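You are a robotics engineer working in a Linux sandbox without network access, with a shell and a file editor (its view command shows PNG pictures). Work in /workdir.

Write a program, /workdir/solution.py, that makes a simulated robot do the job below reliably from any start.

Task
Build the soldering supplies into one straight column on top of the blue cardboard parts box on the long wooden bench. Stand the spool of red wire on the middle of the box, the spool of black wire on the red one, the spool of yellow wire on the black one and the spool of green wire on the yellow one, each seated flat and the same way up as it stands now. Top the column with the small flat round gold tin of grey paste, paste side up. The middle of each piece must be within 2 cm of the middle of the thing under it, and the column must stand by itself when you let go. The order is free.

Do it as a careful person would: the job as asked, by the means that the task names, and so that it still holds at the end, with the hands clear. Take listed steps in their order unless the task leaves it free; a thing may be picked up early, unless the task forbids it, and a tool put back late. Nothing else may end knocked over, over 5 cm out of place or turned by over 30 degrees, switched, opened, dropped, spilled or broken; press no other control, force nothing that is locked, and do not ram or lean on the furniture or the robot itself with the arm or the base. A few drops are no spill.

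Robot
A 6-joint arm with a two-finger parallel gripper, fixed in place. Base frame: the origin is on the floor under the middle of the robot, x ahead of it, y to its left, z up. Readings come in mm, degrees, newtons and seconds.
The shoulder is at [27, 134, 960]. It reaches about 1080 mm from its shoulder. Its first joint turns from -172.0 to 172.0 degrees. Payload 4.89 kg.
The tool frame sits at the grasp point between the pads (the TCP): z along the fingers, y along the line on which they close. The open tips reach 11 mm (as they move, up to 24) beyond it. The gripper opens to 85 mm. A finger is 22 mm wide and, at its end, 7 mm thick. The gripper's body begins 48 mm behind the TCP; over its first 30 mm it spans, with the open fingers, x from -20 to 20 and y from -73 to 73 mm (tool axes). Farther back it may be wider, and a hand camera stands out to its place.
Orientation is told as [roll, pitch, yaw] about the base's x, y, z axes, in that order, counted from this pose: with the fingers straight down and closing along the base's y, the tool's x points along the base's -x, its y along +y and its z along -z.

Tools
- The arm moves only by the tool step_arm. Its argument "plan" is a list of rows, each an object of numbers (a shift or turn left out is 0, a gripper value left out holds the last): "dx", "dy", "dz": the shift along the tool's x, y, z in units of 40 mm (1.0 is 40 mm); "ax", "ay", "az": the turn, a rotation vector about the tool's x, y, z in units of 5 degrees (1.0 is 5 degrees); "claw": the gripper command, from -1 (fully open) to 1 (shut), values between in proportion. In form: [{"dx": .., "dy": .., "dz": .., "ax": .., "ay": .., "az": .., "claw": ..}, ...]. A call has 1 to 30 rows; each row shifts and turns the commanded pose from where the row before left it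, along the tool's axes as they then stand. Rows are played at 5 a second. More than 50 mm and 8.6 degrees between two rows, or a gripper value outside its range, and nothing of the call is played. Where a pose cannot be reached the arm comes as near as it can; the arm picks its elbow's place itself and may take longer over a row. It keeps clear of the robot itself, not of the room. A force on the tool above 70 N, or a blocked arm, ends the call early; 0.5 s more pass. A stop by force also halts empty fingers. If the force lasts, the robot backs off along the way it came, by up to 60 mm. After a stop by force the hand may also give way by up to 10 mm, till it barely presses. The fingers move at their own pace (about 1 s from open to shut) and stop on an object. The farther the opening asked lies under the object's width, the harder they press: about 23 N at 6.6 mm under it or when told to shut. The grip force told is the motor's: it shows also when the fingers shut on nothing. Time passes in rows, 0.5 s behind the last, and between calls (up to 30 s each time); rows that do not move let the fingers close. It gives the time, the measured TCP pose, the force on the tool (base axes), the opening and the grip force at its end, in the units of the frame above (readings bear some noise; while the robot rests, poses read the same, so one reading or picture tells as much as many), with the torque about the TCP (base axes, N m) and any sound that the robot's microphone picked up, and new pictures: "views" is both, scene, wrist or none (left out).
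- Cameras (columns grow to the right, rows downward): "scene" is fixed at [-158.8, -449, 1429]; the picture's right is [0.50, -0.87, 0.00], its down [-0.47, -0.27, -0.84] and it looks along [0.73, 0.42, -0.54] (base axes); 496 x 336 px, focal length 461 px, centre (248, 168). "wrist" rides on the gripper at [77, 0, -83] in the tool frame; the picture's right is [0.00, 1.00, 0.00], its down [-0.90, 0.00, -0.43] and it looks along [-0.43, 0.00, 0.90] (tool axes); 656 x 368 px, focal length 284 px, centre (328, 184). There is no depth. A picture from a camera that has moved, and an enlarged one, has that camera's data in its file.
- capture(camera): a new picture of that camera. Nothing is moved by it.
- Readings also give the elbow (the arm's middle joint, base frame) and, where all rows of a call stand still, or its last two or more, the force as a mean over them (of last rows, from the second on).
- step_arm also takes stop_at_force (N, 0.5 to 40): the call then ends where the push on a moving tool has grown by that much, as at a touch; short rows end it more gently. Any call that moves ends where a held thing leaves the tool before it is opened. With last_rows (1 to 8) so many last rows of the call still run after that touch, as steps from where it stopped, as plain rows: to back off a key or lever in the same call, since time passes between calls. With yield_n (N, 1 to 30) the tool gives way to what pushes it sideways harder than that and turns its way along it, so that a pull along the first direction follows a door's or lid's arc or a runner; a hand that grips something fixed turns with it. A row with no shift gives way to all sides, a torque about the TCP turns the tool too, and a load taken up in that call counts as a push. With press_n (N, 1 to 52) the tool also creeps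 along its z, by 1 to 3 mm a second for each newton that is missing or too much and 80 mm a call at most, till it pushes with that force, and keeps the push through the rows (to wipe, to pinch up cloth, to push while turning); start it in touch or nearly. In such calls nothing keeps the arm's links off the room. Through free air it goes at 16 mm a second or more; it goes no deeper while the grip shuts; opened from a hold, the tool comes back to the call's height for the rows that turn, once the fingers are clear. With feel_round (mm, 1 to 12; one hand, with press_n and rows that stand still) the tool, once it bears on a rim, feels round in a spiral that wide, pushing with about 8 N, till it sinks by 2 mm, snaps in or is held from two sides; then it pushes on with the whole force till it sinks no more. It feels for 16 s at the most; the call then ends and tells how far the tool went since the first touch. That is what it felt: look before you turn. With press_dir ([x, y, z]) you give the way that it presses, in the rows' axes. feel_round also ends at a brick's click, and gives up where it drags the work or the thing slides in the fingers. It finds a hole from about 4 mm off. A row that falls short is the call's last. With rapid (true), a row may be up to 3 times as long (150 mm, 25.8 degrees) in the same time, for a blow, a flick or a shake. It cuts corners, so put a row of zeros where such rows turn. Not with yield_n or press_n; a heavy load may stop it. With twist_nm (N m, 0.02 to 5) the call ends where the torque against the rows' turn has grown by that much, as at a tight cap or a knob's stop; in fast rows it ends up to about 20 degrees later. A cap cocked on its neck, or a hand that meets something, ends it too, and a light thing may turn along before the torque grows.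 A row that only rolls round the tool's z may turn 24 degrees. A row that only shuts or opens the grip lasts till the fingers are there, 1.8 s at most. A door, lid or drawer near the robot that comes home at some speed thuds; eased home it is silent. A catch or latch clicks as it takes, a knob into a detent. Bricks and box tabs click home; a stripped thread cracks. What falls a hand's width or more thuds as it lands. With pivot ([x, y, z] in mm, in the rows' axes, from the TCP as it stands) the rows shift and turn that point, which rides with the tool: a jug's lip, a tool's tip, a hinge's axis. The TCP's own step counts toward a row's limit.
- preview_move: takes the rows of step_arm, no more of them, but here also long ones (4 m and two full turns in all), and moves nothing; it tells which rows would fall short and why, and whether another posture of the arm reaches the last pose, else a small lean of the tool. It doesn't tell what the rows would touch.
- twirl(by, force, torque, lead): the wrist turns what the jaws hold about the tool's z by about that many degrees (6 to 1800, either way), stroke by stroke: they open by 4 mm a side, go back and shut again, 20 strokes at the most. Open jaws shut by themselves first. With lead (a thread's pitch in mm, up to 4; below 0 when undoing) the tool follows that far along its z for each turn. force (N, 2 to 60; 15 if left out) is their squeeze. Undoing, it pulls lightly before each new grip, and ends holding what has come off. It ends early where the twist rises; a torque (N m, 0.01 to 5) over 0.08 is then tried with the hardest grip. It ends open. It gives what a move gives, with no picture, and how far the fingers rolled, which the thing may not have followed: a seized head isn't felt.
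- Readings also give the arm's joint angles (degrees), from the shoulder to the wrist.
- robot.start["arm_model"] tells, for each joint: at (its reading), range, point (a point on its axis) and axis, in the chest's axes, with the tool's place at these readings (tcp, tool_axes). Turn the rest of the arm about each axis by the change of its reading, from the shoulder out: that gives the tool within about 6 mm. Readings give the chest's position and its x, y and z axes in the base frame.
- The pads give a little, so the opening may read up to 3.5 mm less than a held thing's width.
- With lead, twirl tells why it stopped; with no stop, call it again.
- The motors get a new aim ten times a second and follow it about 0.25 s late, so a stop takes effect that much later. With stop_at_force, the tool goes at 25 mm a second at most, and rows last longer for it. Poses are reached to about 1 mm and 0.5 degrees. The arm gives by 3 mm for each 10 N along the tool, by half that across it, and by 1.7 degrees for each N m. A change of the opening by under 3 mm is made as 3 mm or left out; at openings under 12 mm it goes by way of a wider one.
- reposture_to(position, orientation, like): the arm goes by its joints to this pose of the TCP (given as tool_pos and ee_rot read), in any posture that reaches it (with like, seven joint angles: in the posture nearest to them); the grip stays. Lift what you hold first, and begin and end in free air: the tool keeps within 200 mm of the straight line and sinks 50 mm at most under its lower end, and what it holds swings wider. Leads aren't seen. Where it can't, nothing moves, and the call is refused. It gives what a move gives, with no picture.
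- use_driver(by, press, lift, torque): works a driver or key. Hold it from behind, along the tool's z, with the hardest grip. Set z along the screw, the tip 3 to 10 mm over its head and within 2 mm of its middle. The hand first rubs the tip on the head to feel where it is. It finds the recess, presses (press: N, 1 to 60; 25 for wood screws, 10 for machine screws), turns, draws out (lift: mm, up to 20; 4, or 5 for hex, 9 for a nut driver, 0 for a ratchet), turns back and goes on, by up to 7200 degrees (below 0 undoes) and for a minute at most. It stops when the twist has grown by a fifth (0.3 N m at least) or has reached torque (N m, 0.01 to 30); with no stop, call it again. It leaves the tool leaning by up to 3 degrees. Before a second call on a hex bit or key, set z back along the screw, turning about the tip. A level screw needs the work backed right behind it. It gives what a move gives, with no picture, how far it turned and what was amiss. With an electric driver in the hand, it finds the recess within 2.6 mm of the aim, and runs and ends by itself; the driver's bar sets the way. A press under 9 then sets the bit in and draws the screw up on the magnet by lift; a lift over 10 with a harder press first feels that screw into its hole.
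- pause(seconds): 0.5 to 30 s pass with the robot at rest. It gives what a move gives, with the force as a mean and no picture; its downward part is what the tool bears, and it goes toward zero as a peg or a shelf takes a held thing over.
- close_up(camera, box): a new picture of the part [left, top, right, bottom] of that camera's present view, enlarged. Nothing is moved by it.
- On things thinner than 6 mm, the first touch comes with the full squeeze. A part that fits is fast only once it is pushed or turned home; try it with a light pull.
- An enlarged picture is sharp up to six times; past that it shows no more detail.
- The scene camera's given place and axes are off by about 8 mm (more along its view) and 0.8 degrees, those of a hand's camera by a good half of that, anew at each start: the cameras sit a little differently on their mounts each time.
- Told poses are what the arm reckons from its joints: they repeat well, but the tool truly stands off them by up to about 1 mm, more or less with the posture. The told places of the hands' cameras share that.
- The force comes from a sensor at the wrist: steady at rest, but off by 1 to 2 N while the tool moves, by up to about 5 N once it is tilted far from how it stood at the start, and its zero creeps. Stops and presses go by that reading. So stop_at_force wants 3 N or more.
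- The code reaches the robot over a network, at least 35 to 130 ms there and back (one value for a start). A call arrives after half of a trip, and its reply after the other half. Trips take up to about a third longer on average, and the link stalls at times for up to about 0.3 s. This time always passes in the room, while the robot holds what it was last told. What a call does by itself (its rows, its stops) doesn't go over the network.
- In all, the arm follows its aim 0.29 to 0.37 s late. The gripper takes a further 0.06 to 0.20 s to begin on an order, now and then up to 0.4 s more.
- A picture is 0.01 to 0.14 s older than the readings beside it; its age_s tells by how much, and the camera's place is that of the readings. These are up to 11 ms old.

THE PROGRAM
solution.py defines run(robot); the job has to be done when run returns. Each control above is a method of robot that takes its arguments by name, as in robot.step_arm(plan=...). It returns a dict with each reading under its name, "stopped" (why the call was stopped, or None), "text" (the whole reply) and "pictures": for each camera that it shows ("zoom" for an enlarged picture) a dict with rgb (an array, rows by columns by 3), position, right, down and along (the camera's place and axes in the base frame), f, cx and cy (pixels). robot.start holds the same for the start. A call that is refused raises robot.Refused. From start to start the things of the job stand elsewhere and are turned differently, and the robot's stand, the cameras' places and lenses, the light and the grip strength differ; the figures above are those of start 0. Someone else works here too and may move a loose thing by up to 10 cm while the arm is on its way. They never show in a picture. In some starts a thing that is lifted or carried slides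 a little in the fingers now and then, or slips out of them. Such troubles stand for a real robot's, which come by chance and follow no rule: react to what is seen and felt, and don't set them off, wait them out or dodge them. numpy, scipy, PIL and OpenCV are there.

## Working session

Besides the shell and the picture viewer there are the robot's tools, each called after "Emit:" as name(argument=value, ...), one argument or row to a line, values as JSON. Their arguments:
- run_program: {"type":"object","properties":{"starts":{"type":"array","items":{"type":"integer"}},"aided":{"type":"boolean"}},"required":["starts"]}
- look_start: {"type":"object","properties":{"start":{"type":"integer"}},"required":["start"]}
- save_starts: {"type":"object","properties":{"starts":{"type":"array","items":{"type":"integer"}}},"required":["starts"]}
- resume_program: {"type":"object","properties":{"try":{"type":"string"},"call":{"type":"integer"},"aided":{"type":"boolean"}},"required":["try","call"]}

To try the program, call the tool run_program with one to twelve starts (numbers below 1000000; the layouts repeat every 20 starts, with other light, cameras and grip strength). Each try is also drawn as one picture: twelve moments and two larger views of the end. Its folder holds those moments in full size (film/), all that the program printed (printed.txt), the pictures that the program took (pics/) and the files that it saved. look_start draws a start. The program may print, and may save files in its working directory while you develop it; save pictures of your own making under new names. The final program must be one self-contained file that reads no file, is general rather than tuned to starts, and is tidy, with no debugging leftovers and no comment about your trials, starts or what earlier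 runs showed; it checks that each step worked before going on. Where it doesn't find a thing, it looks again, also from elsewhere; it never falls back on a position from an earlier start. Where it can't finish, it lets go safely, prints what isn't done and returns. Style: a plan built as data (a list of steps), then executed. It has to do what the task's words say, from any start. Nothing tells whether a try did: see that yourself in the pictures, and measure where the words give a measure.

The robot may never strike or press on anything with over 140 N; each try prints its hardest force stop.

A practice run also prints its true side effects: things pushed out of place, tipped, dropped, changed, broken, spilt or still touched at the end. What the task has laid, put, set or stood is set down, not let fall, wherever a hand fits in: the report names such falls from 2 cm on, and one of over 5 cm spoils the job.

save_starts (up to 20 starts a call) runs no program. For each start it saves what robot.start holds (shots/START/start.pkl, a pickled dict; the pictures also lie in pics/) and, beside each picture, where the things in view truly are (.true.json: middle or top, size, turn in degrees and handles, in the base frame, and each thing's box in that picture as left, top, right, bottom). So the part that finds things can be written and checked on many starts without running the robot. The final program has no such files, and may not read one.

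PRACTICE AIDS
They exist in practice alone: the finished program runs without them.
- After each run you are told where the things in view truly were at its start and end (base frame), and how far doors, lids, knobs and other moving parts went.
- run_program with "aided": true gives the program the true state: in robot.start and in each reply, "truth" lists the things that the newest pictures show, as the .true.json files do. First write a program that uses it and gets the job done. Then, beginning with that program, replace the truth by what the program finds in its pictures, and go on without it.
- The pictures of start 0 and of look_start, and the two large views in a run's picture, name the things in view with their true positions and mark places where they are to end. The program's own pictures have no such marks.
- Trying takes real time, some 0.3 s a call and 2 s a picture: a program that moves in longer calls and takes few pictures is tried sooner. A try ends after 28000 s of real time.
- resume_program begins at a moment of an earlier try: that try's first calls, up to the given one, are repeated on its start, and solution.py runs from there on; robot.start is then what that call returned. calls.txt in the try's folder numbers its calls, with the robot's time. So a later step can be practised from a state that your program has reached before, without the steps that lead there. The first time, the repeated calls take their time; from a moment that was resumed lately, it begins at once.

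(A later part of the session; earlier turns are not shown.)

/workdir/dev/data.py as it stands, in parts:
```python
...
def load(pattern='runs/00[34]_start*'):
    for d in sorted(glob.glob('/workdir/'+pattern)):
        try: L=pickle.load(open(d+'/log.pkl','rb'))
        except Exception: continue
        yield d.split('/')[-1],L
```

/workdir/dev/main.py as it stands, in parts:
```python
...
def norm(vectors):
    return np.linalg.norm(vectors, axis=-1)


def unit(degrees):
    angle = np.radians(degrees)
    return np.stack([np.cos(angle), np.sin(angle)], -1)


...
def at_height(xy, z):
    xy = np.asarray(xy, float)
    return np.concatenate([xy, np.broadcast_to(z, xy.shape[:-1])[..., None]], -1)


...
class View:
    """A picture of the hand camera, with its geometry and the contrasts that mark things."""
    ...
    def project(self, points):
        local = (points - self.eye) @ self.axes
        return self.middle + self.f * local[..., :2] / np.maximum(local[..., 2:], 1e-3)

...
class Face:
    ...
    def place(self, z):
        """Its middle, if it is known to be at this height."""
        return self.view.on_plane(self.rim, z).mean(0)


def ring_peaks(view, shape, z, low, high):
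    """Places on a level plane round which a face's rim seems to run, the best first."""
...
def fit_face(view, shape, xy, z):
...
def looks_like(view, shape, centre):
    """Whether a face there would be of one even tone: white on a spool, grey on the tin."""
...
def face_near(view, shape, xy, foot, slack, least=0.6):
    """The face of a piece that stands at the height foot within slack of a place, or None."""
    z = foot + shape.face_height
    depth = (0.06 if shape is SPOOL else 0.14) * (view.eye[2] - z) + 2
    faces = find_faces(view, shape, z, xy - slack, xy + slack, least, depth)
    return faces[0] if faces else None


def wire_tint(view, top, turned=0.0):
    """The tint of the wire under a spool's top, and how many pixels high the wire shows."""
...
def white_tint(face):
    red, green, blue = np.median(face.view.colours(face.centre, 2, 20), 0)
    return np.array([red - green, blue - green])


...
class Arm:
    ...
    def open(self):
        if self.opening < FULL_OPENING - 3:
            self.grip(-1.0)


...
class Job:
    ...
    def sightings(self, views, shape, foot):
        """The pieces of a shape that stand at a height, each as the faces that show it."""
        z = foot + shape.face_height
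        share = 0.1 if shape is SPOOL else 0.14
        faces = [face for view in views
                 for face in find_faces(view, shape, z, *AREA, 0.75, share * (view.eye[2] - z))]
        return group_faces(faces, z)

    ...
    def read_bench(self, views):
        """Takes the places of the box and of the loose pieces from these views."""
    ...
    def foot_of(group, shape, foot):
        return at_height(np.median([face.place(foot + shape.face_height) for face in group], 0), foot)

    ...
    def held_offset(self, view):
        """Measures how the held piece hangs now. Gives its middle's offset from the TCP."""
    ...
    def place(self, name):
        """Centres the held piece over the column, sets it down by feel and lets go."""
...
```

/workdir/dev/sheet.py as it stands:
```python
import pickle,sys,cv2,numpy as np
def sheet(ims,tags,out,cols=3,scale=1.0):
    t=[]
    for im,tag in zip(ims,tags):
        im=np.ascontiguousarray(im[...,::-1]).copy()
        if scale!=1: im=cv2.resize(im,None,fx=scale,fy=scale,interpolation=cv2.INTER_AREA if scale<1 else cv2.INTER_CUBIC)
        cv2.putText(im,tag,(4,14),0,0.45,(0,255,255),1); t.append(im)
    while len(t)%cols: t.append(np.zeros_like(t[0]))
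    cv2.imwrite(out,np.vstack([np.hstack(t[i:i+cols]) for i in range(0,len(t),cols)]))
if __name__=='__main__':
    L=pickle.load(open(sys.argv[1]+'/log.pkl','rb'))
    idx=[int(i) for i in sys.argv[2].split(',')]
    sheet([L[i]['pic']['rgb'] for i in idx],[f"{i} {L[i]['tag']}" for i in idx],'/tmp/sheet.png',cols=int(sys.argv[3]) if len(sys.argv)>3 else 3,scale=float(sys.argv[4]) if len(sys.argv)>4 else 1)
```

```bash
cd /workdir && cat > dev/low.py <<'EOF'
import pickle,glob,sys,numpy as np
for d in sorted(glob.glob(sys.argv[1])):
    T=pickle.load(open(d+'/trace.pkl','rb')); L=T['log']
    print(d, round(T['bench'],1))
    for i,e in enumerate(L):
        r=e['rep']
        if 'place>lower' in e['who']:
            dz=[round(x['dz']*40,1) for x in e['kw']['plan']]
            print('  ',i+1,r['tool_pos'][2],r['grip_width'],r['wrist_force'],len(dz),(r['stopped'] or '')[:200])
EOF
python3 dev/low.py 'runs/00[67]_*' | head -60; python3 - <<'EOF'
import pickle
T=pickle.load(open('/workdir/runs/007_start7/trace.pkl','rb')); L=T['log']
print(L[36]['rep']['text'][:900]); print(L[36]['kw'])
EOF
```

```text
runs/006_start2 779.9
   36 860.9 61.6 [0.8, -0.6, 0.5] 21 stopped in row 17: the force on the tool changed by as much as was asked; the commanded pose now lies on the row's line, as far along as the tool got
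   51 904.4 59.1 [-0.5, 0.2, 1.9] 21 stopped in row 15: the force on the tool changed by as much as was asked; the commanded pose now lies on the row's line, as far along as the tool got
   66 941.2 61.6 [0.1, -0.2, 1.0] 21 stopped in row 14: the force on the tool changed by as much as was asked; the commanded pose now lies on the row's line, as far along as the tool got
   80 981.7 62.1 [0.3, 0.6, 2.5] 21 stopped in row 15: the force on the tool changed by as much as was asked; the commanded pose now lies on the row's line, as far along as the tool got
   95 1027.1 45.6 [0.4, 0.1, 0.9] 21 stopped in row 17: the force on the tool changed by as much as was asked; the commanded pose now lies on the row's line, as far along as the tool got
runs/007_start10 781.2
   26 864.5 59.2 [-0.2, -0.1, -0.7] 21 stopped in row 13: the force on the tool changed by as much as was asked; the commanded pose now lies on the row's line, as far along as the tool got
   52 904.4 59.2 [0.4, -0.5, 0.9] 21 stopped in row 13: the force on the tool changed by as much as was asked; the commanded pose now lies on the row's line, as far along as the tool got
   67 944.2 59.2 [-0.4, 0.1, 0.4] 21 stopped in row 13: the force on the tool changed by as much as was asked; the commanded pose now lies on the row's line, as far along as the tool got
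   82 985.9 58.9 [-0.1, -0.3, 0.3] 21 stopped in row 14: the force on the tool changed by as much as was asked; the commanded pose now lies on the row's line, as far along as the tool got
   98 1025.9 46.1 [0.1, 0.1, 0.4] 21 stopped in row 18: the force on the tool changed by as much as was asked; the commanded pose now lies on the row's line, as far along as the tool got
runs/007_start11 781.2
   26 865.4 58.9 [-0.6, 0.1, 0.6] 21 stopped in row 13: the force on the tool changed by as much as was asked; the commanded pose now lies on the row's line, as far along as the tool got
   41 905.0 58.9 [0.2, 0.3, 0.3] 21 stopped in row 13: the force on the tool changed by as much as was asked; the commanded pose now lies on the row's line, as far along as the tool got
   55 946.2 58.9 [-0.1, -0.2, 1.2] 21 stopped in row 13: the force on the tool changed by as much as was asked; the commanded pose now lies on the row's line, as far along as the tool got
   70 984.8 58.3 [-0.1, 0.1, 1.3] 21 stopped in row 13: the force on the tool changed by as much as was asked; the commanded pose now lies on the row's line, as far along as the tool got
   85 1025.8 46.1 [-0.4, 0.1, 1.3] 21 stopped in row 15: the force on the tool changed by as much as was asked; the commanded pose now lies on the row's line, as far along as the tool got
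runs/007_start12 781.5
   26 861.0 60.8 [0.0, -0.3, 0.2] 21 stopped in row 21: the force on the tool changed by as much as was asked; the commanded pose now lies on the row's line, as far along as the tool got
   41 906.0 58.8 [0.2, -0.2, 1.0] 21 stopped in row 17: the force on the tool changed by as much as was asked; the commanded pose now lies on the row's line, as far along as the tool got
   55 944.8 58.8 [-0.6, -0.2, 1.5] 21 stopped in row 17: the force on the tool changed by as much as was asked; the commanded pose now lies on the row's line, as far along as the tool got
   69 984.5 58.8 [0.0, 0.1, 1.0] 21 stopped in row 17: the force on the tool changed by as much as was asked; the commanded pose now lies on the row's line, as far along as the tool got
   83 1025.1 46.0 [-0.5, -0.1, 1.1] 21 stopped in row 16: the force on the tool changed by as much as was asked; the commanded pose now lies on the row's line, as far along as the tool got
runs/007_start13 781.6
   36 863.8 58.9 [-0.3, -0.2, 0.1] 21 stopped in row 18: the force on the tool changed by as much as was asked; the commanded pose now lies on the row's line, as far along as the tool got
   51 906.2 58.9 [0.8, -0.6, 0.3] 21 stopped in row 15: the force on the tool changed by as much as was asked; the commanded pose now lies on the row's line, as far along as the tool got
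   80 945.8 59.2 [-0.5, -0.1, -1.2] 21 stopped in row 14: the force on the tool changed by as much as was asked; the commanded pose now lies on the row's line, as far along as the tool got
   95 984.3 59.2 [0.8, 0.2, 1.5] 21 stopped in row 14: the force on the tool changed by as much as was asked; the commanded pose now lies on the row's line, as far along as the tool got
   110 1026.2 45.6 [0.0, -0.1, 0.3] 21 stopped in row 15: the force on the tool changed by as much as was asked; the commanded pose now lies on the row's line, as far along as the tool got
runs/007_start14 780.1
   26 861.0 60.0 [-0.5, 0.2, 3.0] 21 stopped in row 19: the force on the tool changed by as much as was asked; the commanded pose now lies on the row's line, as far along as the tool got
   41 903.3 59.1 [0.3, 0.0, 1.3] 21 stopped in row 13: the force on the tool changed by as much as was asked; the commanded pose now lies on the row's line, as far along as the tool got
   56 945.0 59.1 [0.2, -0.7, 1.5] 21 stopped in row 15: the force on the tool changed by as much as was asked; the commanded pose now lies on the row's line, as far along as the tool got
   71 984.7 59.1 [0.0, -1.0, 0.9] 21 stopped in row 15: the force on the tool changed by as much as was asked; the commanded pose now lies on the row's line, as far along as the tool got
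   94 1024.1 46.0 [0.1, -0.3, 1.1] 21 stopped in row 17: the force on the tool changed by as much as was asked; the commanded pose now lies on the row's line, as far along as the tool got
runs/007_start15 780.1
   26 861.2 59.2 [-0.2, 0.4, 1.2] 21 stopped in row 18: the force on the tool changed by as much as was asked; the commanded pose now lies on the row's line, as far along as the tool got
   41 903.6 59.2 [0.3, 0.6, 0.2] 21 stopped in row 13: the force on the tool changed by as much as was asked; the commanded pose now lies on the row's line, as far along as the tool got
   56 945.9 58.8 [-0.2, 1.4, 1.3] 21 stopped in row 13: the force on the tool changed by as much as was asked; the commanded pose now lies on the row's line, as far along as the tool got
   71 983.4 58.8 [0.1, 0.8, 1.1] 21 stopped in row 15: the force on the tool changed by as much as was asked; the commanded pose now lies on the row's line, as far along as the tool got
   96 1022.9 46.0 [-0.3, 0.9, 1.6] 21 stopped in row 14: the force on the tool changed by as much as was asked; the commanded pose now lies on the row's line, as far along as the tool got
runs/007_start16 783.0
   26 866.9 58.9 [0.3, 0.4, -0.6] 21 stopped in row 15: the force on the tool changed by as much as was asked; the commanded pose now lies on the row's line, as far along as the tool got
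   41 910.6 58.9 [0.4, 0.5, 1.2] 21 stopped in row 15: the force on the tool changed by as much as was asked; the commanded pose now lies on the row's line, as far along as the tool got
   56 946.3 59.1 [0.7, 0.0, 1.2] 21 stopped in row 13: the force on the tool changed by as much as was asked; the commanded pose now lies on the row's line, as far along as the tool got
   71 986.7 58.9 [0.2, 0.1, 1.2] 21 stopped in row 14: the force on the tool changed by as much as was asked; the commanded pose now lies on the row's line, as far along as the tool got
   96 1027.3 45.5 [0.5, 0.0, 1.0] 21 stopped in row 16: the force on the tool changed by as much as was asked; the commanded pose now lies on the row's line, as far along as the tool got
runs/007_start17 782.2
   36 866.5 59.2 [-0.5, -0.4, 0.4] 21 stopped in row 12: the force on the tool changed by as much as was asked; the commanded pose now lies on the row's line, as far along as the tool got
   50 906.1 59.2 [-0.3, -0.3, 1.7] 21 stopped in row 13: the force on the tool changed by as much as was asked; the commanded pose now lies on the row's line, as far along as the tool got
   65 946.3 59.2 [-0.4, -1.1, 1.7] 21 stopped in row 14: the force on the tool changed by as much as was asked; the commanded pose now lies on the row's line, as far along as the tool got
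   80 985.2 59.2 [-1.4, -1.1, 1.5] 21 stopped in row 14: the force on the tool changed by as much as was asked; the commanded pose now lies on the row's line, as far along as the tool got
   94 1025.1 46.1 [-1.1, -0.9, 1.5] 22 stopped in row 15: the force on the tool changed by as much as was asked; the commanded pose now lies on the row's line, as far along as the tool got
runs/007_start18 781.3
   37 860.7 61.0 [-0.4, -0.7, 2.7] 21 stopped in row 18: the force on the tool changed by as much as was asked; the commanded pose now lies on the row's line, as far along as the tool got
   52 906.6 59.2 [0.5, -0.2, 0.4] 21 stopped in row 14: the force on the tool changed by as much as was asked; the commanded pose now lies on the row's line, as far along as the tool got
   67 945.0 59.2 [0.2, 0.1, 1.2] 21 stopped in row 13: the force on the tool changed by as much as was asked; the commanded pose now lies on the row's line, as far along as the tool got
   82 985.5 58.8 [0.4, -0.5, 0.7] 21 stopped in row 15: the force on the tool changed by as much as was asked; the commanded pose now lies on the row's line, as far along as the tool got
   97 1024.5 45.9 [0.6, -0.2, 0.7] 21 stopped in row 14: the force on the tool changed by as much as was asked; the commanded pose now lies on the row's line, as far along as the tool got
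time: 60.5
tool_pos: [632.9, -45.1, 861.6]
ee_rot: [0.0, 0.1, 2.9]
wrist_force: [-0.1, 0.2, -1.0]
ft_torque: [-0.04, -0.01, -0.04]
grip_width: 61.6
grasp_force: 36.6
joint angles: [-18.0, 21.8, 0.0, 108.0, 129.7, 90.0, -20.9]
elbow: [211.9, -41.9, 1354.9]
joints allow a turn about the tool's z of: [190.0, -150.0]
chest position: [-0.0, 0.0, 960.0]
chest axes: [[1.0, 0.0, 0.0], [0.0, 1.0, 0.0], [0.0, 0.0, 1.0]]
stopped in row 18: the force on the tool changed by as much as was asked; the commanded pose now lies on the row's line, as far along as the tool got
{'plan': [{'dx': 0.0, 'dy': 0.0, 'dz': 0.06862129919636573, 'ax': 0.0, 'ay': 0.0, 'az': 0.0}, {'dx': 0.0, 'dy': 0.0, 'dz': 0.06862129919636288, 'ax': 0.0, 'ay': 0.0, 'az': 0.0}, {'dx': 0.0, 'dy': 0.0, 'dz': 0.06862129919636288, 'ax': 0.0, 'ay': 0.0, 'az': 0.0}, {'dx': 0.0, 'dy': 0.0, 'dz': 0.06862129919636573, 'ax': 0.0, 'ay': 0.0, 'az': 0.0}, {'dx': 0.0, 'dy': 0.0, 'dz': 0.025, 'ax': 0.0, 'ay': 0.0, 'az': 0.0}, {'dx': 0.0, 'dy': 0.0, 'dz': 0.025, 'ax': 0.0, 'ay': 0.0, 'az': 0.0}, {'dx': 0.0, 'dy': 0.0, 'dz': 0.025, 'ax': 0.0, 'ay': 0.0, 'az': 0.0}, {'dx': 0.0, 'dy': 0.0, 'dz': 0.025, 'ax': 0.0, 'ay': 0.0, 'az': 0.0}, {'dx': 0.0, 'dy': 0.0, 'dz': 0.025, 'ax': 0.0, 'ay': 0.0, 'az': 0.0}, {'dx': 0.0, 'dy': 0.0, 'dz': 0.025, 'ax': 0.0, 'ay': 0.0, 'az': 0.0}, {'dx': 0.0, 'dy': 0.0, 'dz': 0.025, 'ax': 0.0, 'ay': 0.0, 'az': 0.0}, {'dx': 0.0, 'dy': 0.0, 'dz': 0.025, 'ax': 0.0, 'ay': 0.0, 'az': 0.0}, {'dx': 0.0, 'dy': 0.0, 'dz': 0.025, 'ax': 0.0, 'ay': 0.0, 'az': 0.0}, {'dx': 0.0, 'dy': 0.0, 'dz': 0.025, 'ax': 0.0, 'ay': 0.0, 'az': 0.0}, {'dx': 0.0, 'dy': 0.0, 'dz': 0.025, 'ax': 0.0, 'ay': 0.0, 'az': 0.0}, {'dx': 0.0, 'dy': 0.0, 'dz': 0.025, 'ax': 0.0, 'ay': 0.0, 'az': 0.0}, {'dx': 0.0, 'dy': 0.0, 'dz': 0.025, 'ax': 0.0, 'ay':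 0.0, 'az': 0.0}, {'dx': 0.0, 'dy': 0.0, 'dz': 0.025, 'ax': 0.0, 'ay': 0.0, 'az': 0.0}, {'dx': 0.0, 'dy': 0.0, 'dz': 0.025, 'ax': 0.0, 'ay': 0.0, 'az': 0.0}, {'dx': 0.0, 'dy': 0.0, 'dz': 0.025, 'ax': 0.0, 'ay': 0.0, 'az': 0.0}, {'dx': 0.0, 'dy': 0.0, 'dz': 0.025, 'ax': 0.0, 'ay': 0.0, 'az': 0.0}], 'stop_at_force': 4.0}
```

```bash
cd /workdir && cat > dev/miss.py <<'EOF'
import pickle,glob,sys,numpy as np
sys.path.insert(0,'dev')
import main as m
for d in sys.argv[1:]:
    T=pickle.load(open(d+'/trace.pkl','rb')); L=T['log']
    class R: start=T['start']
    j=m.Job(R); j.mount=T['mount']; j.world.bench=T['bench']
    views=[m.View(e['rep']['pictures']['wrist'],j.mount) for e in L[:14] if e['call']=='capture']
    sp=j.sightings(views,m.SPOOL,j.world.bench)
    j.white=np.median([m.white_tint(f) for g in sp for f in g],0)
    j.read_bench(views)
    print(d,{k:v.round(0).tolist() for k,v in j.world.loose.items()}, j.world.box)
    print('   truth',{k:o['centre'] for k,o in L[13]['truth'].items()})
    for g in sp:
        top=j.foot_of(g,m.SPOOL,j.world.bench)+[0,0,40]
        print('   spool',top.round(0),[(np.round(t-j.white,2).tolist(),round(s,1)) for t,s in (m.wire_tint(f.view,top) for f in g)])
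    tin=[o for k,o in L[13]['truth'].items() if 'tin' in k][0]['centre']
    for v in views:
        px=v.project(np.array(tin,float))
        if 0<px[0]<656 and 0<px[1]<368:
            z=j.world.bench+12; xy=np.array(tin[:2],float)
            f=m.fit_face(v,m.TIN,xy,z)
            print('   tin px',px.round(0),'peaks',m.ring_peaks(v,m.TIN,z,xy-10,xy+10),'like',m.looks_like(v,m.TIN,m.at_height(xy,z)),f and (f.centre.round(1),round(f.quality,2),round(0.14*(v.eye[2]-z))))
EOF
python3 dev/miss.py runs/006_start2 runs/007_start5 runs/007_start13 runs/007_start17; sed -n 60,85p runs/007_start13/moves.txt | cut -c1-150
```

```text
runs/006_start2 {'red spool': [543.0, 91.0, 780.0], 'green spool': [656.0, -499.0, 780.0], 'black spool': [528.0, -385.0, 780.0], 'tin': [515.0, -230.0, 780.0]} [ 660.57667953 -199.67246682   60.77495093]
   truth {'red wire spool': [543.0, 93.0, 800.0], 'capacitors box': [661.0, -198.0, 810.0], 'black wire spool': [528.0, -383.0, 800.0], 'yellow wire spool': [524.0, 419.0, 800.0], 'green wire spool': [656.0, -497.0, 800.0], 'tin of solder paste': [515.0, -228.0, 786.0]}
   spool [543.  91. 820.] [([0.6899999976158142, -0.11999999731779099], np.float64(5.2)), ([-0.05, 0.15], 0.0), ([0.800000011920929, -0.1899999976158142], np.float64(11.2)), ([0.550000011920929, -0.15000000596046448], np.float64(3.4))]
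   spool [524. 417. 820.] [([0.05999999865889549, -0.07999999821186066], np.float64(0.6)), ([0.25999999046325684, -1.1699999570846558], np.float64(16.8)), ([0.23999999463558197, -1.0399999618530273], np.float64(14.2))]
   spool [ 656. -499.  820.] [([-0.33000001311302185, -0.4399999976158142], np.float64(10.6)), ([-0.3199999928474426, -0.5199999809265137], np.float64(13.5)), ([-0.3499999940395355, -0.4399999976158142], np.float64(11.0)), ([-0.07000000029802322, -0.36000001430511475], np.float64(3.4))]
   spool [ 528. -385.  820.] [([0.10000000149011612, -0.11999999731779099], np.float64(7.3)), ([0.09000000357627869, -0.14000000059604645], np.float64(10.9)), ([0.10000000149011612, -0.15000000596046448], np.float64(4.9)), ([0.05000000074505806, -0.09000000357627869], np.float64(0.6))]
   tin px [20. 91.] peaks [[ 513. -230.]] like True (array([ 520.4, -274.7,  749. ]), np.float64(1.0), 74)
   tin px [53. 78.] peaks [[ 515. -230.]] like True (array([ 524.1, -246. ,  776.2]), np.float64(1.0), 47)
   tin px [248.  90.] peaks [[ 515. -230.]] like True (array([ 514.3, -228.6,  796.2]), np.float64(1.0), 74)
   tin px [410.  80.] peaks [[ 515. -230.]] like True (array([ 522.4, -225.7,  778.4]), np.float64(1.0), 47)
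   tin px [361.  66.] peaks [[ 515. -230.]] like True (array([ 514.1, -230. ,  797.4]), np.float64(1.0), 53)
   tin px [464.  90.] peaks [[ 515. -230.]] like True (array([ 514.8, -228.4,  788.6]), np.float64(1.0), 74)
runs/007_start5 {'black spool': [607.0, -196.0, 781.0], 'green spool': [674.0, -487.0, 781.0], 'red spool': [626.0, 367.0, 781.0], 'tin': [758.0, -605.0, 781.0]} [621.74769148   8.84429381 134.6927303 ]
   truth {'red wire spool': [625.0, 367.0, 800.0], 'capacitors box': [622.0, 9.0, 810.0], 'black wire spool': [607.0, -196.0, 800.0], 'yellow wire spool': [698.0, 464.0, 800.0], 'green wire spool': [675.0, -488.0, 800.0], 'tin of solder paste': [759.0, -606.0, 786.0]}
   spool [ 607. -196.  821.] [([0.14000000059604645, -0.14000000059604645], np.float64(6.9)), ([0.15000000596046448, -0.1899999976158142], np.float64(4.1)), ([0.12999999523162842, -0.11999999731779099], np.float64(13.2)), ([0.14000000059604645, -0.1899999976158142], np.float64(3.0)), ([0.17000000178813934, -0.1599999964237213], np.float64(17.0)), ([0.15000000596046448, -0.12999999523162842], np.float64(14.7))]
   spool [ 674. -487.  821.] [([-0.07999999821186066, -0.41999998688697815], np.float64(3.6)), ([-0.3100000023841858, -0.47999998927116394], np.float64(11.2)), ([-0.28999999165534973, -0.5299999713897705], np.float64(13.6)), ([-0.3100000023841858, -0.47999998927116394], np.float64(10.8))]
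   spool [626. 367. 821.] [([0.9300000071525574, -0.15000000596046448], np.float64(11.9)), ([0.8799999952316284, -0.1899999976158142], np.float64(14.6)), ([0.8999999761581421, -0.14000000059604645], np.float64(11.7)), ([0.36000001430511475, -0.12999999523162842], np.float64(2.3))]
   spool [698. 464. 821.] [([0.25999999046325684, -1.0], np.float64(14.0)), ([0.30000001192092896, -1.1399999856948853], np.float64(15.5)), ([0.28999999165534973, -1.100000023841858], np.float64(14.0)), ([0.30000001192092896, -0.8100000023841858], np.float64(5.2))]
   tin px [262. 207.] peaks [[ 757. -606.]] like True (array([ 768.3, -610.2,  774.9]), np.float64(0.99), 72)
   tin px [338. 321.] peaks [[ 757. -606.]] like True (array([ 795.4, -654.1,  742.2]), np.float64(0.88), 51)
   tin px [183. 190.] peaks [[ 757. -604.]] like True (array([ 788. , -624.9,  768.4]), np.float64(1.0), 46)
   tin px [ 77. 208.] peaks [[ 757. -606.]] like True (array([ 792.8, -668.8,  732. ]), np.float64(0.99), 72)
runs/007_start13 {'black spool': [704.0, -467.0, 782.0], 'green spool': [633.0, -379.0, 782.0], 'red spool': [540.0, 82.0, 782.0], 'tin': [575.0, -501.0, 782.0]} [643.9103848  -67.34659641 108.98475665]
   truth {'red wire spool': [539.0, 81.0, 800.0], 'capacitors box': [644.0, -68.0, 810.0], 'black wire spool': [704.0, -469.0, 800.0], 'yellow wire spool': [725.0, 152.0, 800.0], 'green wire spool': [632.0, -379.0, 800.0], 'tin of solder paste': [574.0, -502.0, 786.0]}
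   spool [ 704. -467.  822.] [([0.20000000298023224, -0.20999999344348907], np.float64(4.6)), ([0.18000000715255737, -0.14000000059604645], np.float64(11.5)), ([0.2199999988079071, -0.1899999976158142], np.float64(13.5)), ([0.20000000298023224, -0.1599999964237213], np.float64(10.4))]
   spool [ 633. -379.  822.] [([0.03999999910593033, -0.25999999046325684], np.float64(3.2)), ([-0.15000000596046448, -0.4300000071525574], np.float64(7.6)), ([-0.2199999988079071, -0.550000011920929], np.float64(12.8)), ([-0.23999999463558197, -0.44999998807907104], np.float64(8.0))]
   spool [725. 152. 822.] [([0.3700000047683716, -1.0800000429153442], np.float64(17.4)), ([0.3400000035762787, -0.8999999761581421], np.float64(7.3)), ([0.36000001430511475, -1.149999976158142], np.float64(13.0)), ([0.3700000047683716, -1.0399999618530273], np.float64(10.4)), ([0.3499999940395355, -0.8299999833106995], np.float64(6.6))]
   spool [540.  82. 822.] [([0.38999998569488525, -0.10999999940395355], np.float64(2.8)), ([0.8899999856948853, -0.20999999344348907], np.float64(11.2)), ([-0.0, 0.12], 0.0), ([0.7900000214576721, -0.15000000596046448], np.float64(6.1))]
   tin px [308. 120.] peaks [[ 574. -502.]] like True (array([ 572. , -500.9,  802.6]), np.float64(1.0), 72)
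   tin px [279. 235.] peaks [[ 574. -502.]] like True (array([ 577.9, -509.5,  781.7]), np.float64(1.0), 51)
   tin px [203. 112.] peaks [[ 576. -502.]] like True (array([ 578.2, -503.6,  789.5]), np.float64(1.0), 46)
   tin px [ 97. 120.] peaks [[ 574. -502.]] like True (array([ 579. , -518.7,  772.2]), np.float64(1.0), 72)
runs/007_start17 {'black spool': [637.0, -431.0, 782.0], 'green spool': [547.0, -532.0, 782.0], 'red spool': [614.0, 85.0, 782.0], 'tin': [535.0, -668.0, 782.0]} [ 590.15980105 -188.86992271    9.61668471]
   truth {'red wire spool': [614.0, 86.0, 800.0], 'capacitors box': [590.0, -187.0, 810.0], 'black wire spool': [637.0, -430.0, 800.0], 'yellow wire spool': [577.0, 508.0, 800.0], 'green wire spool': [547.0, -531.0, 800.0], 'tin of solder paste': [535.0, -667.0, 786.0]}
   spool [ 637. -431.  822.] [([0.10999999940395355, -0.1899999976158142], np.float64(2.8)), ([0.14000000059604645, -0.14000000059604645], np.float64(8.9)), ([0.1599999964237213, -0.1899999976158142], np.float64(12.9)), ([0.11999999731779099, -0.17000000178813934], np.float64(9.0))]
   spool [ 547. -532.  822.] [([0.029999999329447746, -0.05000000074505806], np.float64(0.4)), ([-0.38999998569488525, -0.4300000071525574], np.float64(10.8)), ([-0.3499999940395355, -0.5299999713897705], np.float64(14.1)), ([-0.38999998569488525, -0.44999998807907104], np.float64(12.3))]
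   spool [614.  85. 822.] [([0.9100000262260437, -0.20999999344348907], np.float64(14.8)), ([0.9100000262260437, -0.1899999976158142], np.float64(18.5)), ([0.5600000023841858, -0.14000000059604645], np.float64(4.1)), ([0.8899999856948853, -0.25999999046325684], np.float64(12.3)), ([0.550000011920929, -0.25], np.float64(4.2)), ([0.8199999928474426, -0.17000000178813934], np.float64(6.2))]
   spool [578. 507. 822.] [([0.27000001072883606, -1.1399999856948853], np.float64(18.4)), ([0.2199999988079071, -0.46000000834465027], np.float64(3.8))]
   tin px [220.  97.] peaks [[ 535. -667.]] like True (array([ 534.1, -666.5,  798.1]), np.float64(0.86), 74)
   tin px [218. 284.] peaks [[ 533. -669.]] like True (array([ 543. , -720.1,  749.2]), np.float64(0.67), 53)
   tin px [79. 85.] peaks [[ 535. -669.]] like True (array([ 547.5, -688.8,  774.6]), np.float64(0.97), 47)
   tin px [ 7. 96.] peaks [] like True (array([ 536.9, -685.9,  779.3]), np.float64(0.53), 74)
52 stack>place>let_go>open>grip 2 94.3 [649.0, -68.8, 906.2] [0.3, 0.0, 3.9] [0.6, -0.3, -0.7] 85.2  
53 stack>check_top>look_down_on_column>look_from>travel>move 5 96.0 [648.5, -67.9, 971.7] [0.3, 0.0, 3.9] [0.8, -0.7, -0.7] 85.2  
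54 stack>check_top>look_down_on_column>look_from>look
55 stack>pick>hover>search>tour>look_from>travel>move 15 99.9 [527.4, 330.8, 1227.9] [-0.3, 0.2, 0.3] [1.0, -0.8, -0.5] 85.2  
56 stack>pick>hover>search>tour>look_from>look
57 stack>pick>hover>search>tour>look_from>travel>move 11 102.9 [521.0, 129.7, 1080.1] [-0.3, -0.3, 55.0] [0.5, -0.2, -0.3] 85.2  
58 stack>pick>hover>search>tour>look_from>look
59 stack>pick>hover>search>tour>look_from>travel>move 12 106.2 [430.1, 130.5, 1080.3] [0.1, -24.7, 0.1] [1.2, -0.3, 0.0] 85.2  
60 stack>pick>hover>search>tour>look_from>look
61 stack>pick>hover>search>tour>look_from>travel>move 10 109.0 [528.7, -80.1, 1230.8] [-0.3, -0.1, -0.1] [0.3, -0.2, -0.6] 85.2  
62 stack>pick>hover>search>tour>look_from>look
63 stack>pick>hover>search>tour>look_from>travel>move 10 111.8 [429.8, -329.3, 1080.0] [0.1, -25.1, -0.1] [0.0, 0.4, -0.5] 85.2  
64 stack>pick>hover>search>tour>look_from>look
65 stack>pick>hover>search>tour>look_from>travel>move 12 115.0 [520.4, -299.7, 1080.0] [0.0, 0.3, -55.1] [0.8, -0.8, -0.3] 85.2  
66 stack>pick>hover>search>tour>look_from>look
67 stack>pick>hover>search>tour>look_from>travel>move 11 118.1 [530.7, -470.1, 1229.9] [-0.2, -0.2, 0.2] [0.3, -0.1, -0.7] 85.2  
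68 stack>pick>hover>search>tour>look_from>look
69 stack>pick>hover>look_from>travel>move 21 127.3 [724.2, 152.6, 895.5] [0.0, 0.0, 2.9] [0.0, -0.2, -0.4] 85.2  
70 stack>pick>hover>look_from>look
71 stack>pick>move 1 128.3 [727.7, 152.4, 876.2] [0.0, 0.1, 2.8] [0.2, 0.4, -0.9] 85.2  
72 stack>pick>lower 15 132.1 [727.7, 152.2, 806.0] [0.0, 0.0, 2.8] [0.5, 0.5, -1.4] 85.2  
73 stack>pick>look
74 stack>pick>close>grip 2 134.1 [727.7, 152.1, 806.0] [0.1, 0.0, 2.8] [0.5, 0.4, -1.3] 59.2  
   truth yellow wire spool [642.0, 56.0, 852.0] 0
75 stack>carry>move 7 136.3 [644.5, 56.8, 858.3] [0.0, 0.1, 2.8] [0.5, 0.4, -2.3] 59.2  
76 stack>carry>look
```

```bash
cd /workdir && cat > dev/tints.py <<'EOF'
import pickle,glob,sys,numpy as np,cv2
sys.path.insert(0,'dev')
import main as m
rows=[]
for d in sorted(glob.glob('runs/00[67]_*')):
    T=pickle.load(open(d+'/trace.pkl','rb')); L=T['log']
    class R: start=T['start']
    j=m.Job(R); j.mount=T['mount']; j.world.bench=T['bench']
    views=[m.View(e['rep']['pictures']['wrist'],j.mount) for e in L[:14] if e['call']=='capture']
    sp=j.sightings(views,m.SPOOL,j.world.bench)
    white=np.median([m.white_tint(f) for g in sp for f in g],0)
    for e in L:
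        if e['call']!='capture' or not any(k in e['who'] for k in('get_bearings','hover','inspect')): continue
        v=m.View(e['rep']['pictures']['wrist'],j.mount)
        for o in e['rep']['truth']:
            if 'wire spool' in o['name']:
                top=np.array(o['centre'],float)+[0,0,20]
                if 'inspect' not in e['who']:
                    if top[2]>830: continue
                    if not m.face_near(v,m.SPOOL,top[:2],j.world.bench,8): continue
                for turned in ((-30,30) if 'inspect' in e['who'] else (0,)):
                    t,s=m.wire_tint(v,top,turned)
                    if s>0: rows.append((o['name'].split()[0],'insp' if 'inspect' in e['who'] else 'bench',*(t-white),s,d))
pickle.dump(rows,open('dev/tints.pkl','wb'))
img=np.full((700,900,3),255,np.uint8)
P=lambda a,b:(int(300+a*400),int(100-b*400))
col=dict(red=(0,0,255),black=(0,0,0),yellow=(0,190,220),green=(0,160,0))
cv2.line(img,P(-1,0),P(2,0),(200,200,200));cv2.line(img,P(0,1),P(0,-2),(200,200,200))
for k in np.arange(-1.5,1.6,0.5): cv2.putText(img,f'{k}',P(k,0),0,0.4,(90,90,90)); cv2.putText(img,f'{k}',P(0,k),0,0.4,(90,90,90))
for n,w,a,b,s,d in rows:
    if s<2.5: continue
    if w=='insp': cv2.drawMarker(img,P(a,b),col[n],cv2.MARKER_CROSS,7)
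    else: cv2.circle(img,P(a,b),3,col[n],-1 if s>5 else 1)
cv2.imwrite('dev/tints.png',img)
for n in col:
    for w in('bench','insp'):
        A=np.array([(a,b) for nn,ww,a,b,s,d in rows if nn==n and ww==w and s>5]); print(n,w,len(A),np.percentile(A,[0,5,50,95,100],axis=0).T.round(2).tolist())
EOF
python3 dev/tints.py
```

```text
red bench 63 [[0.09, 0.35, 0.81, 0.93, 0.94], [-0.29, -0.23, -0.15, -0.07, -0.05]]
red insp 52 [[0.74, 0.77, 0.84, 0.9, 0.93], [-0.05, -0.04, 0.02, 0.07, 0.1]]
black bench 67 [[0.05, 0.08, 0.13, 0.2, 0.22], [-0.24, -0.2, -0.15, -0.09, -0.06]]
black insp 52 [[0.0, 0.01, 0.06, 0.14, 0.16], [-0.04, -0.03, 0.01, 0.06, 0.08]]
yellow bench 70 [[0.09, 0.15, 0.25, 0.36, 0.37], [-1.19, -1.13, -1.0, -0.38, -0.13]]
yellow insp 52 [[0.14, 0.18, 0.23, 0.3, 0.35], [-1.17, -1.14, -1.06, -0.97, -0.93]]
green bench 70 [[-0.38, -0.36, -0.29, -0.07, 0.11], [-0.54, -0.52, -0.46, -0.29, -0.1]]
green insp 52 [[-0.49, -0.46, -0.4, -0.3, -0.24], [-0.52, -0.49, -0.42, -0.35, -0.3]]
```

View /workdir/dev/tints.png

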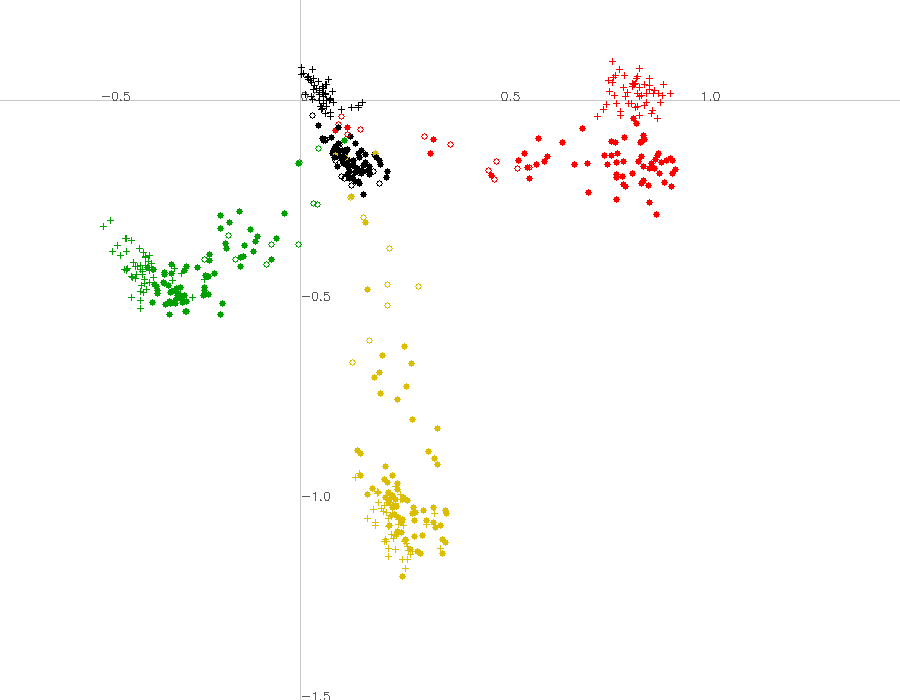

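```bash
cd /workdir && cat > dev/tints2.py <<'EOF'
import pickle,glob,sys,numpy as np,cv2
sys.path.insert(0,'dev')
import main as m
from sheet import sheet
C=dict(red=(.82,-.1),black=(.1,-.1),yellow=(.25,-1.03),green=(-.33,-.45))
ims=[];tags=[];A=[]
for d in sorted(glob.glob('runs/00[67]_*')):
    T=pickle.load(open(d+'/trace.pkl','rb')); L=T['log']
    class R: start=T['start']
    j=m.Job(R); j.mount=T['mount']; j.world.bench=T['bench']
    views=[m.View(e['rep']['pictures']['wrist'],j.mount) for e in L[:14] if e['call']=='capture']
    sp=j.sightings(views,m.SPOOL,j.world.bench)
    white=np.median([m.white_tint(f) for g in sp for f in g],0)
    for i,e in enumerate(L):
        if e['call']!='capture' or not any(k in e['who'] for k in('get_bearings','hover')): continue
        v=m.View(e['rep']['pictures']['wrist'],j.mount)
        for o in e['rep']['truth']:
            if 'wire spool' in o['name']:
                top=np.array(o['centre'],float)+[0,0,20]
                if top[2]>830: continue
                f=m.face_near(v,m.SPOOL,top[:2],j.world.bench,8)
                if not f: continue
                top=m.at_height(f.place(j.world.bench+40),j.world.bench+40)
                t,s=m.wire_tint(v,top); n=o['name'].split()[0]
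                err=np.linalg.norm(t-white-C[n])
                if s>0: A.append((s,err,'hover' in e['who']))
                if s>6 and err>0.4:
                    px=v.project(top-[0,0,20]).astype(int); im=np.pad(v.picture['rgb'],((80,80),(80,80),(0,0)))
                    ims.append(im[px[1]:px[1]+160,px[0]:px[0]+160]); tags.append(f'{d[-7:]} {n} {s:.0f} {err:.2f}')
A=np.array(A)
for lo,hi in((0,3),(3,5),(5,7),(7,10),(10,14),(14,99)):
    for h in(0,1):
        k=(A[:,0]>lo)&(A[:,0]<=hi)&(A[:,2]==h)
        if k.any(): print(lo,hi,'hover' if h else 'survey',k.sum(),np.percentile(A[k,1],[50,90,100]).round(2))
print(len(ims))
sheet(ims[:12],tags[:12],'dev/o.png',6,1)
EOF
python3 dev/tints2.py
```

```text
0 3 survey 30 [0.5  0.9  0.97]
3 5 survey 28 [0.27 0.53 0.64]
3 5 hover 3 [0.41 0.42 0.42]
5 7 survey 32 [0.12 0.22 0.29]
5 7 hover 24 [0.26 0.34 0.4 ]
7 10 survey 44 [0.06 0.12 0.18]
7 10 hover 34 [0.2  0.31 0.39]
10 14 survey 85 [0.07 0.14 0.19]
10 14 hover 6 [0.15 0.2  0.21]
14 99 survey 43 [0.08 0.13 0.14]
14 99 hover 9 [0.08 0.1  0.1 ]
1
```

View /workdir/dev/o.png

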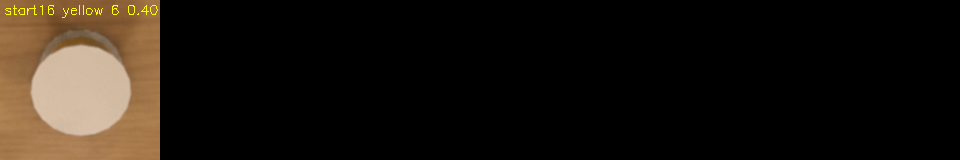

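```bash
cd /workdir && cat > dev/hang.py <<'EOF'
import pickle,glob,sys,numpy as np
sys.path.insert(0,'dev')
import main as m
res={'spool':[],'tin':[]}; pre={'spool':[],'tin':[]}; top={'spool':[],'tin':[]}
for d in sorted(glob.glob('runs/00[67]_*')):
    T=pickle.load(open(d+'/trace.pkl','rb')); L=T['log']
    class R: start=T['start']
    j=m.Job(R); j.mount=T['mount']; j.world.bench=T['bench']
    for i,e in enumerate(L):
        if 'tool_pos' in e['rep']: j.arm.reading=e['rep']
        if e['call']!='capture': continue
        p=j.arm.pose
        cand=[o for o in e['truth'].values() if 'box' not in o['name']]
        if not cand: continue
        o=min(cand,key=lambda o:np.linalg.norm(np.array(o['centre'])-p.point))
        k='tin' if 'tin' in o['name'] else 'spool'; sh=m.TIN if k=='tin' else m.SPOOL
        foot=np.array(o['centre'],float)-[0,0,6 if k=='tin' else 20]
        v=m.View(e['rep']['pictures']['wrist'],j.mount)
        if e['who'].endswith('pick>look'):
            f=m.face_near(v,sh,p.xy,j.world.bench,10,least=.4)
            j.held='tin' if k=='tin' else 'red spool'; j.hang=np.array([0,0,j.world.bench-p.z]); ref=None
            if f:
                ref=f.centre-[0,0,sh.face_height]-p.point; h0=j.hang.copy()
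                pre[k].append([*(f.centre-[0,0,sh.face_height]-foot),f.quality])
        elif e['who'].endswith('carry>look') or 'place' in e['who']:
            old=j.hang.copy(); off=j.held_offset(v)
            seen=not np.array_equal(old,j.hang)
            true=foot-p.point
            res[k].append([(off-true[:2])@m.unit(p.yaw),j.hang[2]-true[2],j.hang[2]-ref[2]+h0[2]-true[2],seen])
        elif 'check_top' in e['who']:
            f=m.face_near(v,sh,foot[:2],foot[2],32)
            top[k].append([*(f.centre-[0,0,sh.face_height]-foot),f.quality])
np.set_printoptions(precision=2,suppress=True,linewidth=150)
for nm,D in(('held dx,dz,dz_diff,seen',res),('before closing dx dy dz q',pre),('top',top)):
    for k,A in D.items():
        A=np.array(A,float); print(nm,k,len(A)); print('  min',A.min(0),'mean',A.mean(0),'max',A.max(0),'sd',A.std(0))
EOF
python3 dev/hang.py
```

```text
held dx,dz,dz_diff,seen spool 104
  min [-2.48 -0.82 -1.39  1.  ] mean [0.75 1.87 1.58 1.  ] max [3.74 4.67 4.73 1.  ] sd [1.52 1.24 1.35 0.  ]
held dx,dz,dz_diff,seen tin 27
  min [-1.98 -3.36 -2.9   1.  ] mean [1.5  0.19 1.04 1.  ] max [5.79 2.63 2.92 1.  ] sd [1.69 1.72 1.79 0.  ]
before closing dx dy dz q spool 56
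  min [-1.97 -2.25 -0.56  0.56] mean [ 1.7  -0.44  1.47  0.79] max [4.31 1.99 3.44 0.96] sd [1.46 1.04 1.07 0.09]
before closing dx dy dz q tin 18
  min [-0.32 -2.1  -1.13  0.86] mean [ 2.19 -0.21  0.36  0.99] max [3.83 1.57 2.31 1.  ] sd [1.35 1.09 0.94 0.03]
top spool 52
  min [-0.96 -2.25 -0.32  0.79] mean [ 1.36 -0.27  1.45  0.96] max [3.43 2.2  4.18 1.  ] sd [1.09 1.03 1.06 0.04]
top tin 13
  min [-1.64 -1.95 -0.05  1.  ] mean [ 0.38 -0.19  2.14  1.  ] max [1.83 1.41 4.5  1.  ] sd [1.11 0.9  1.24 0.  ]
```

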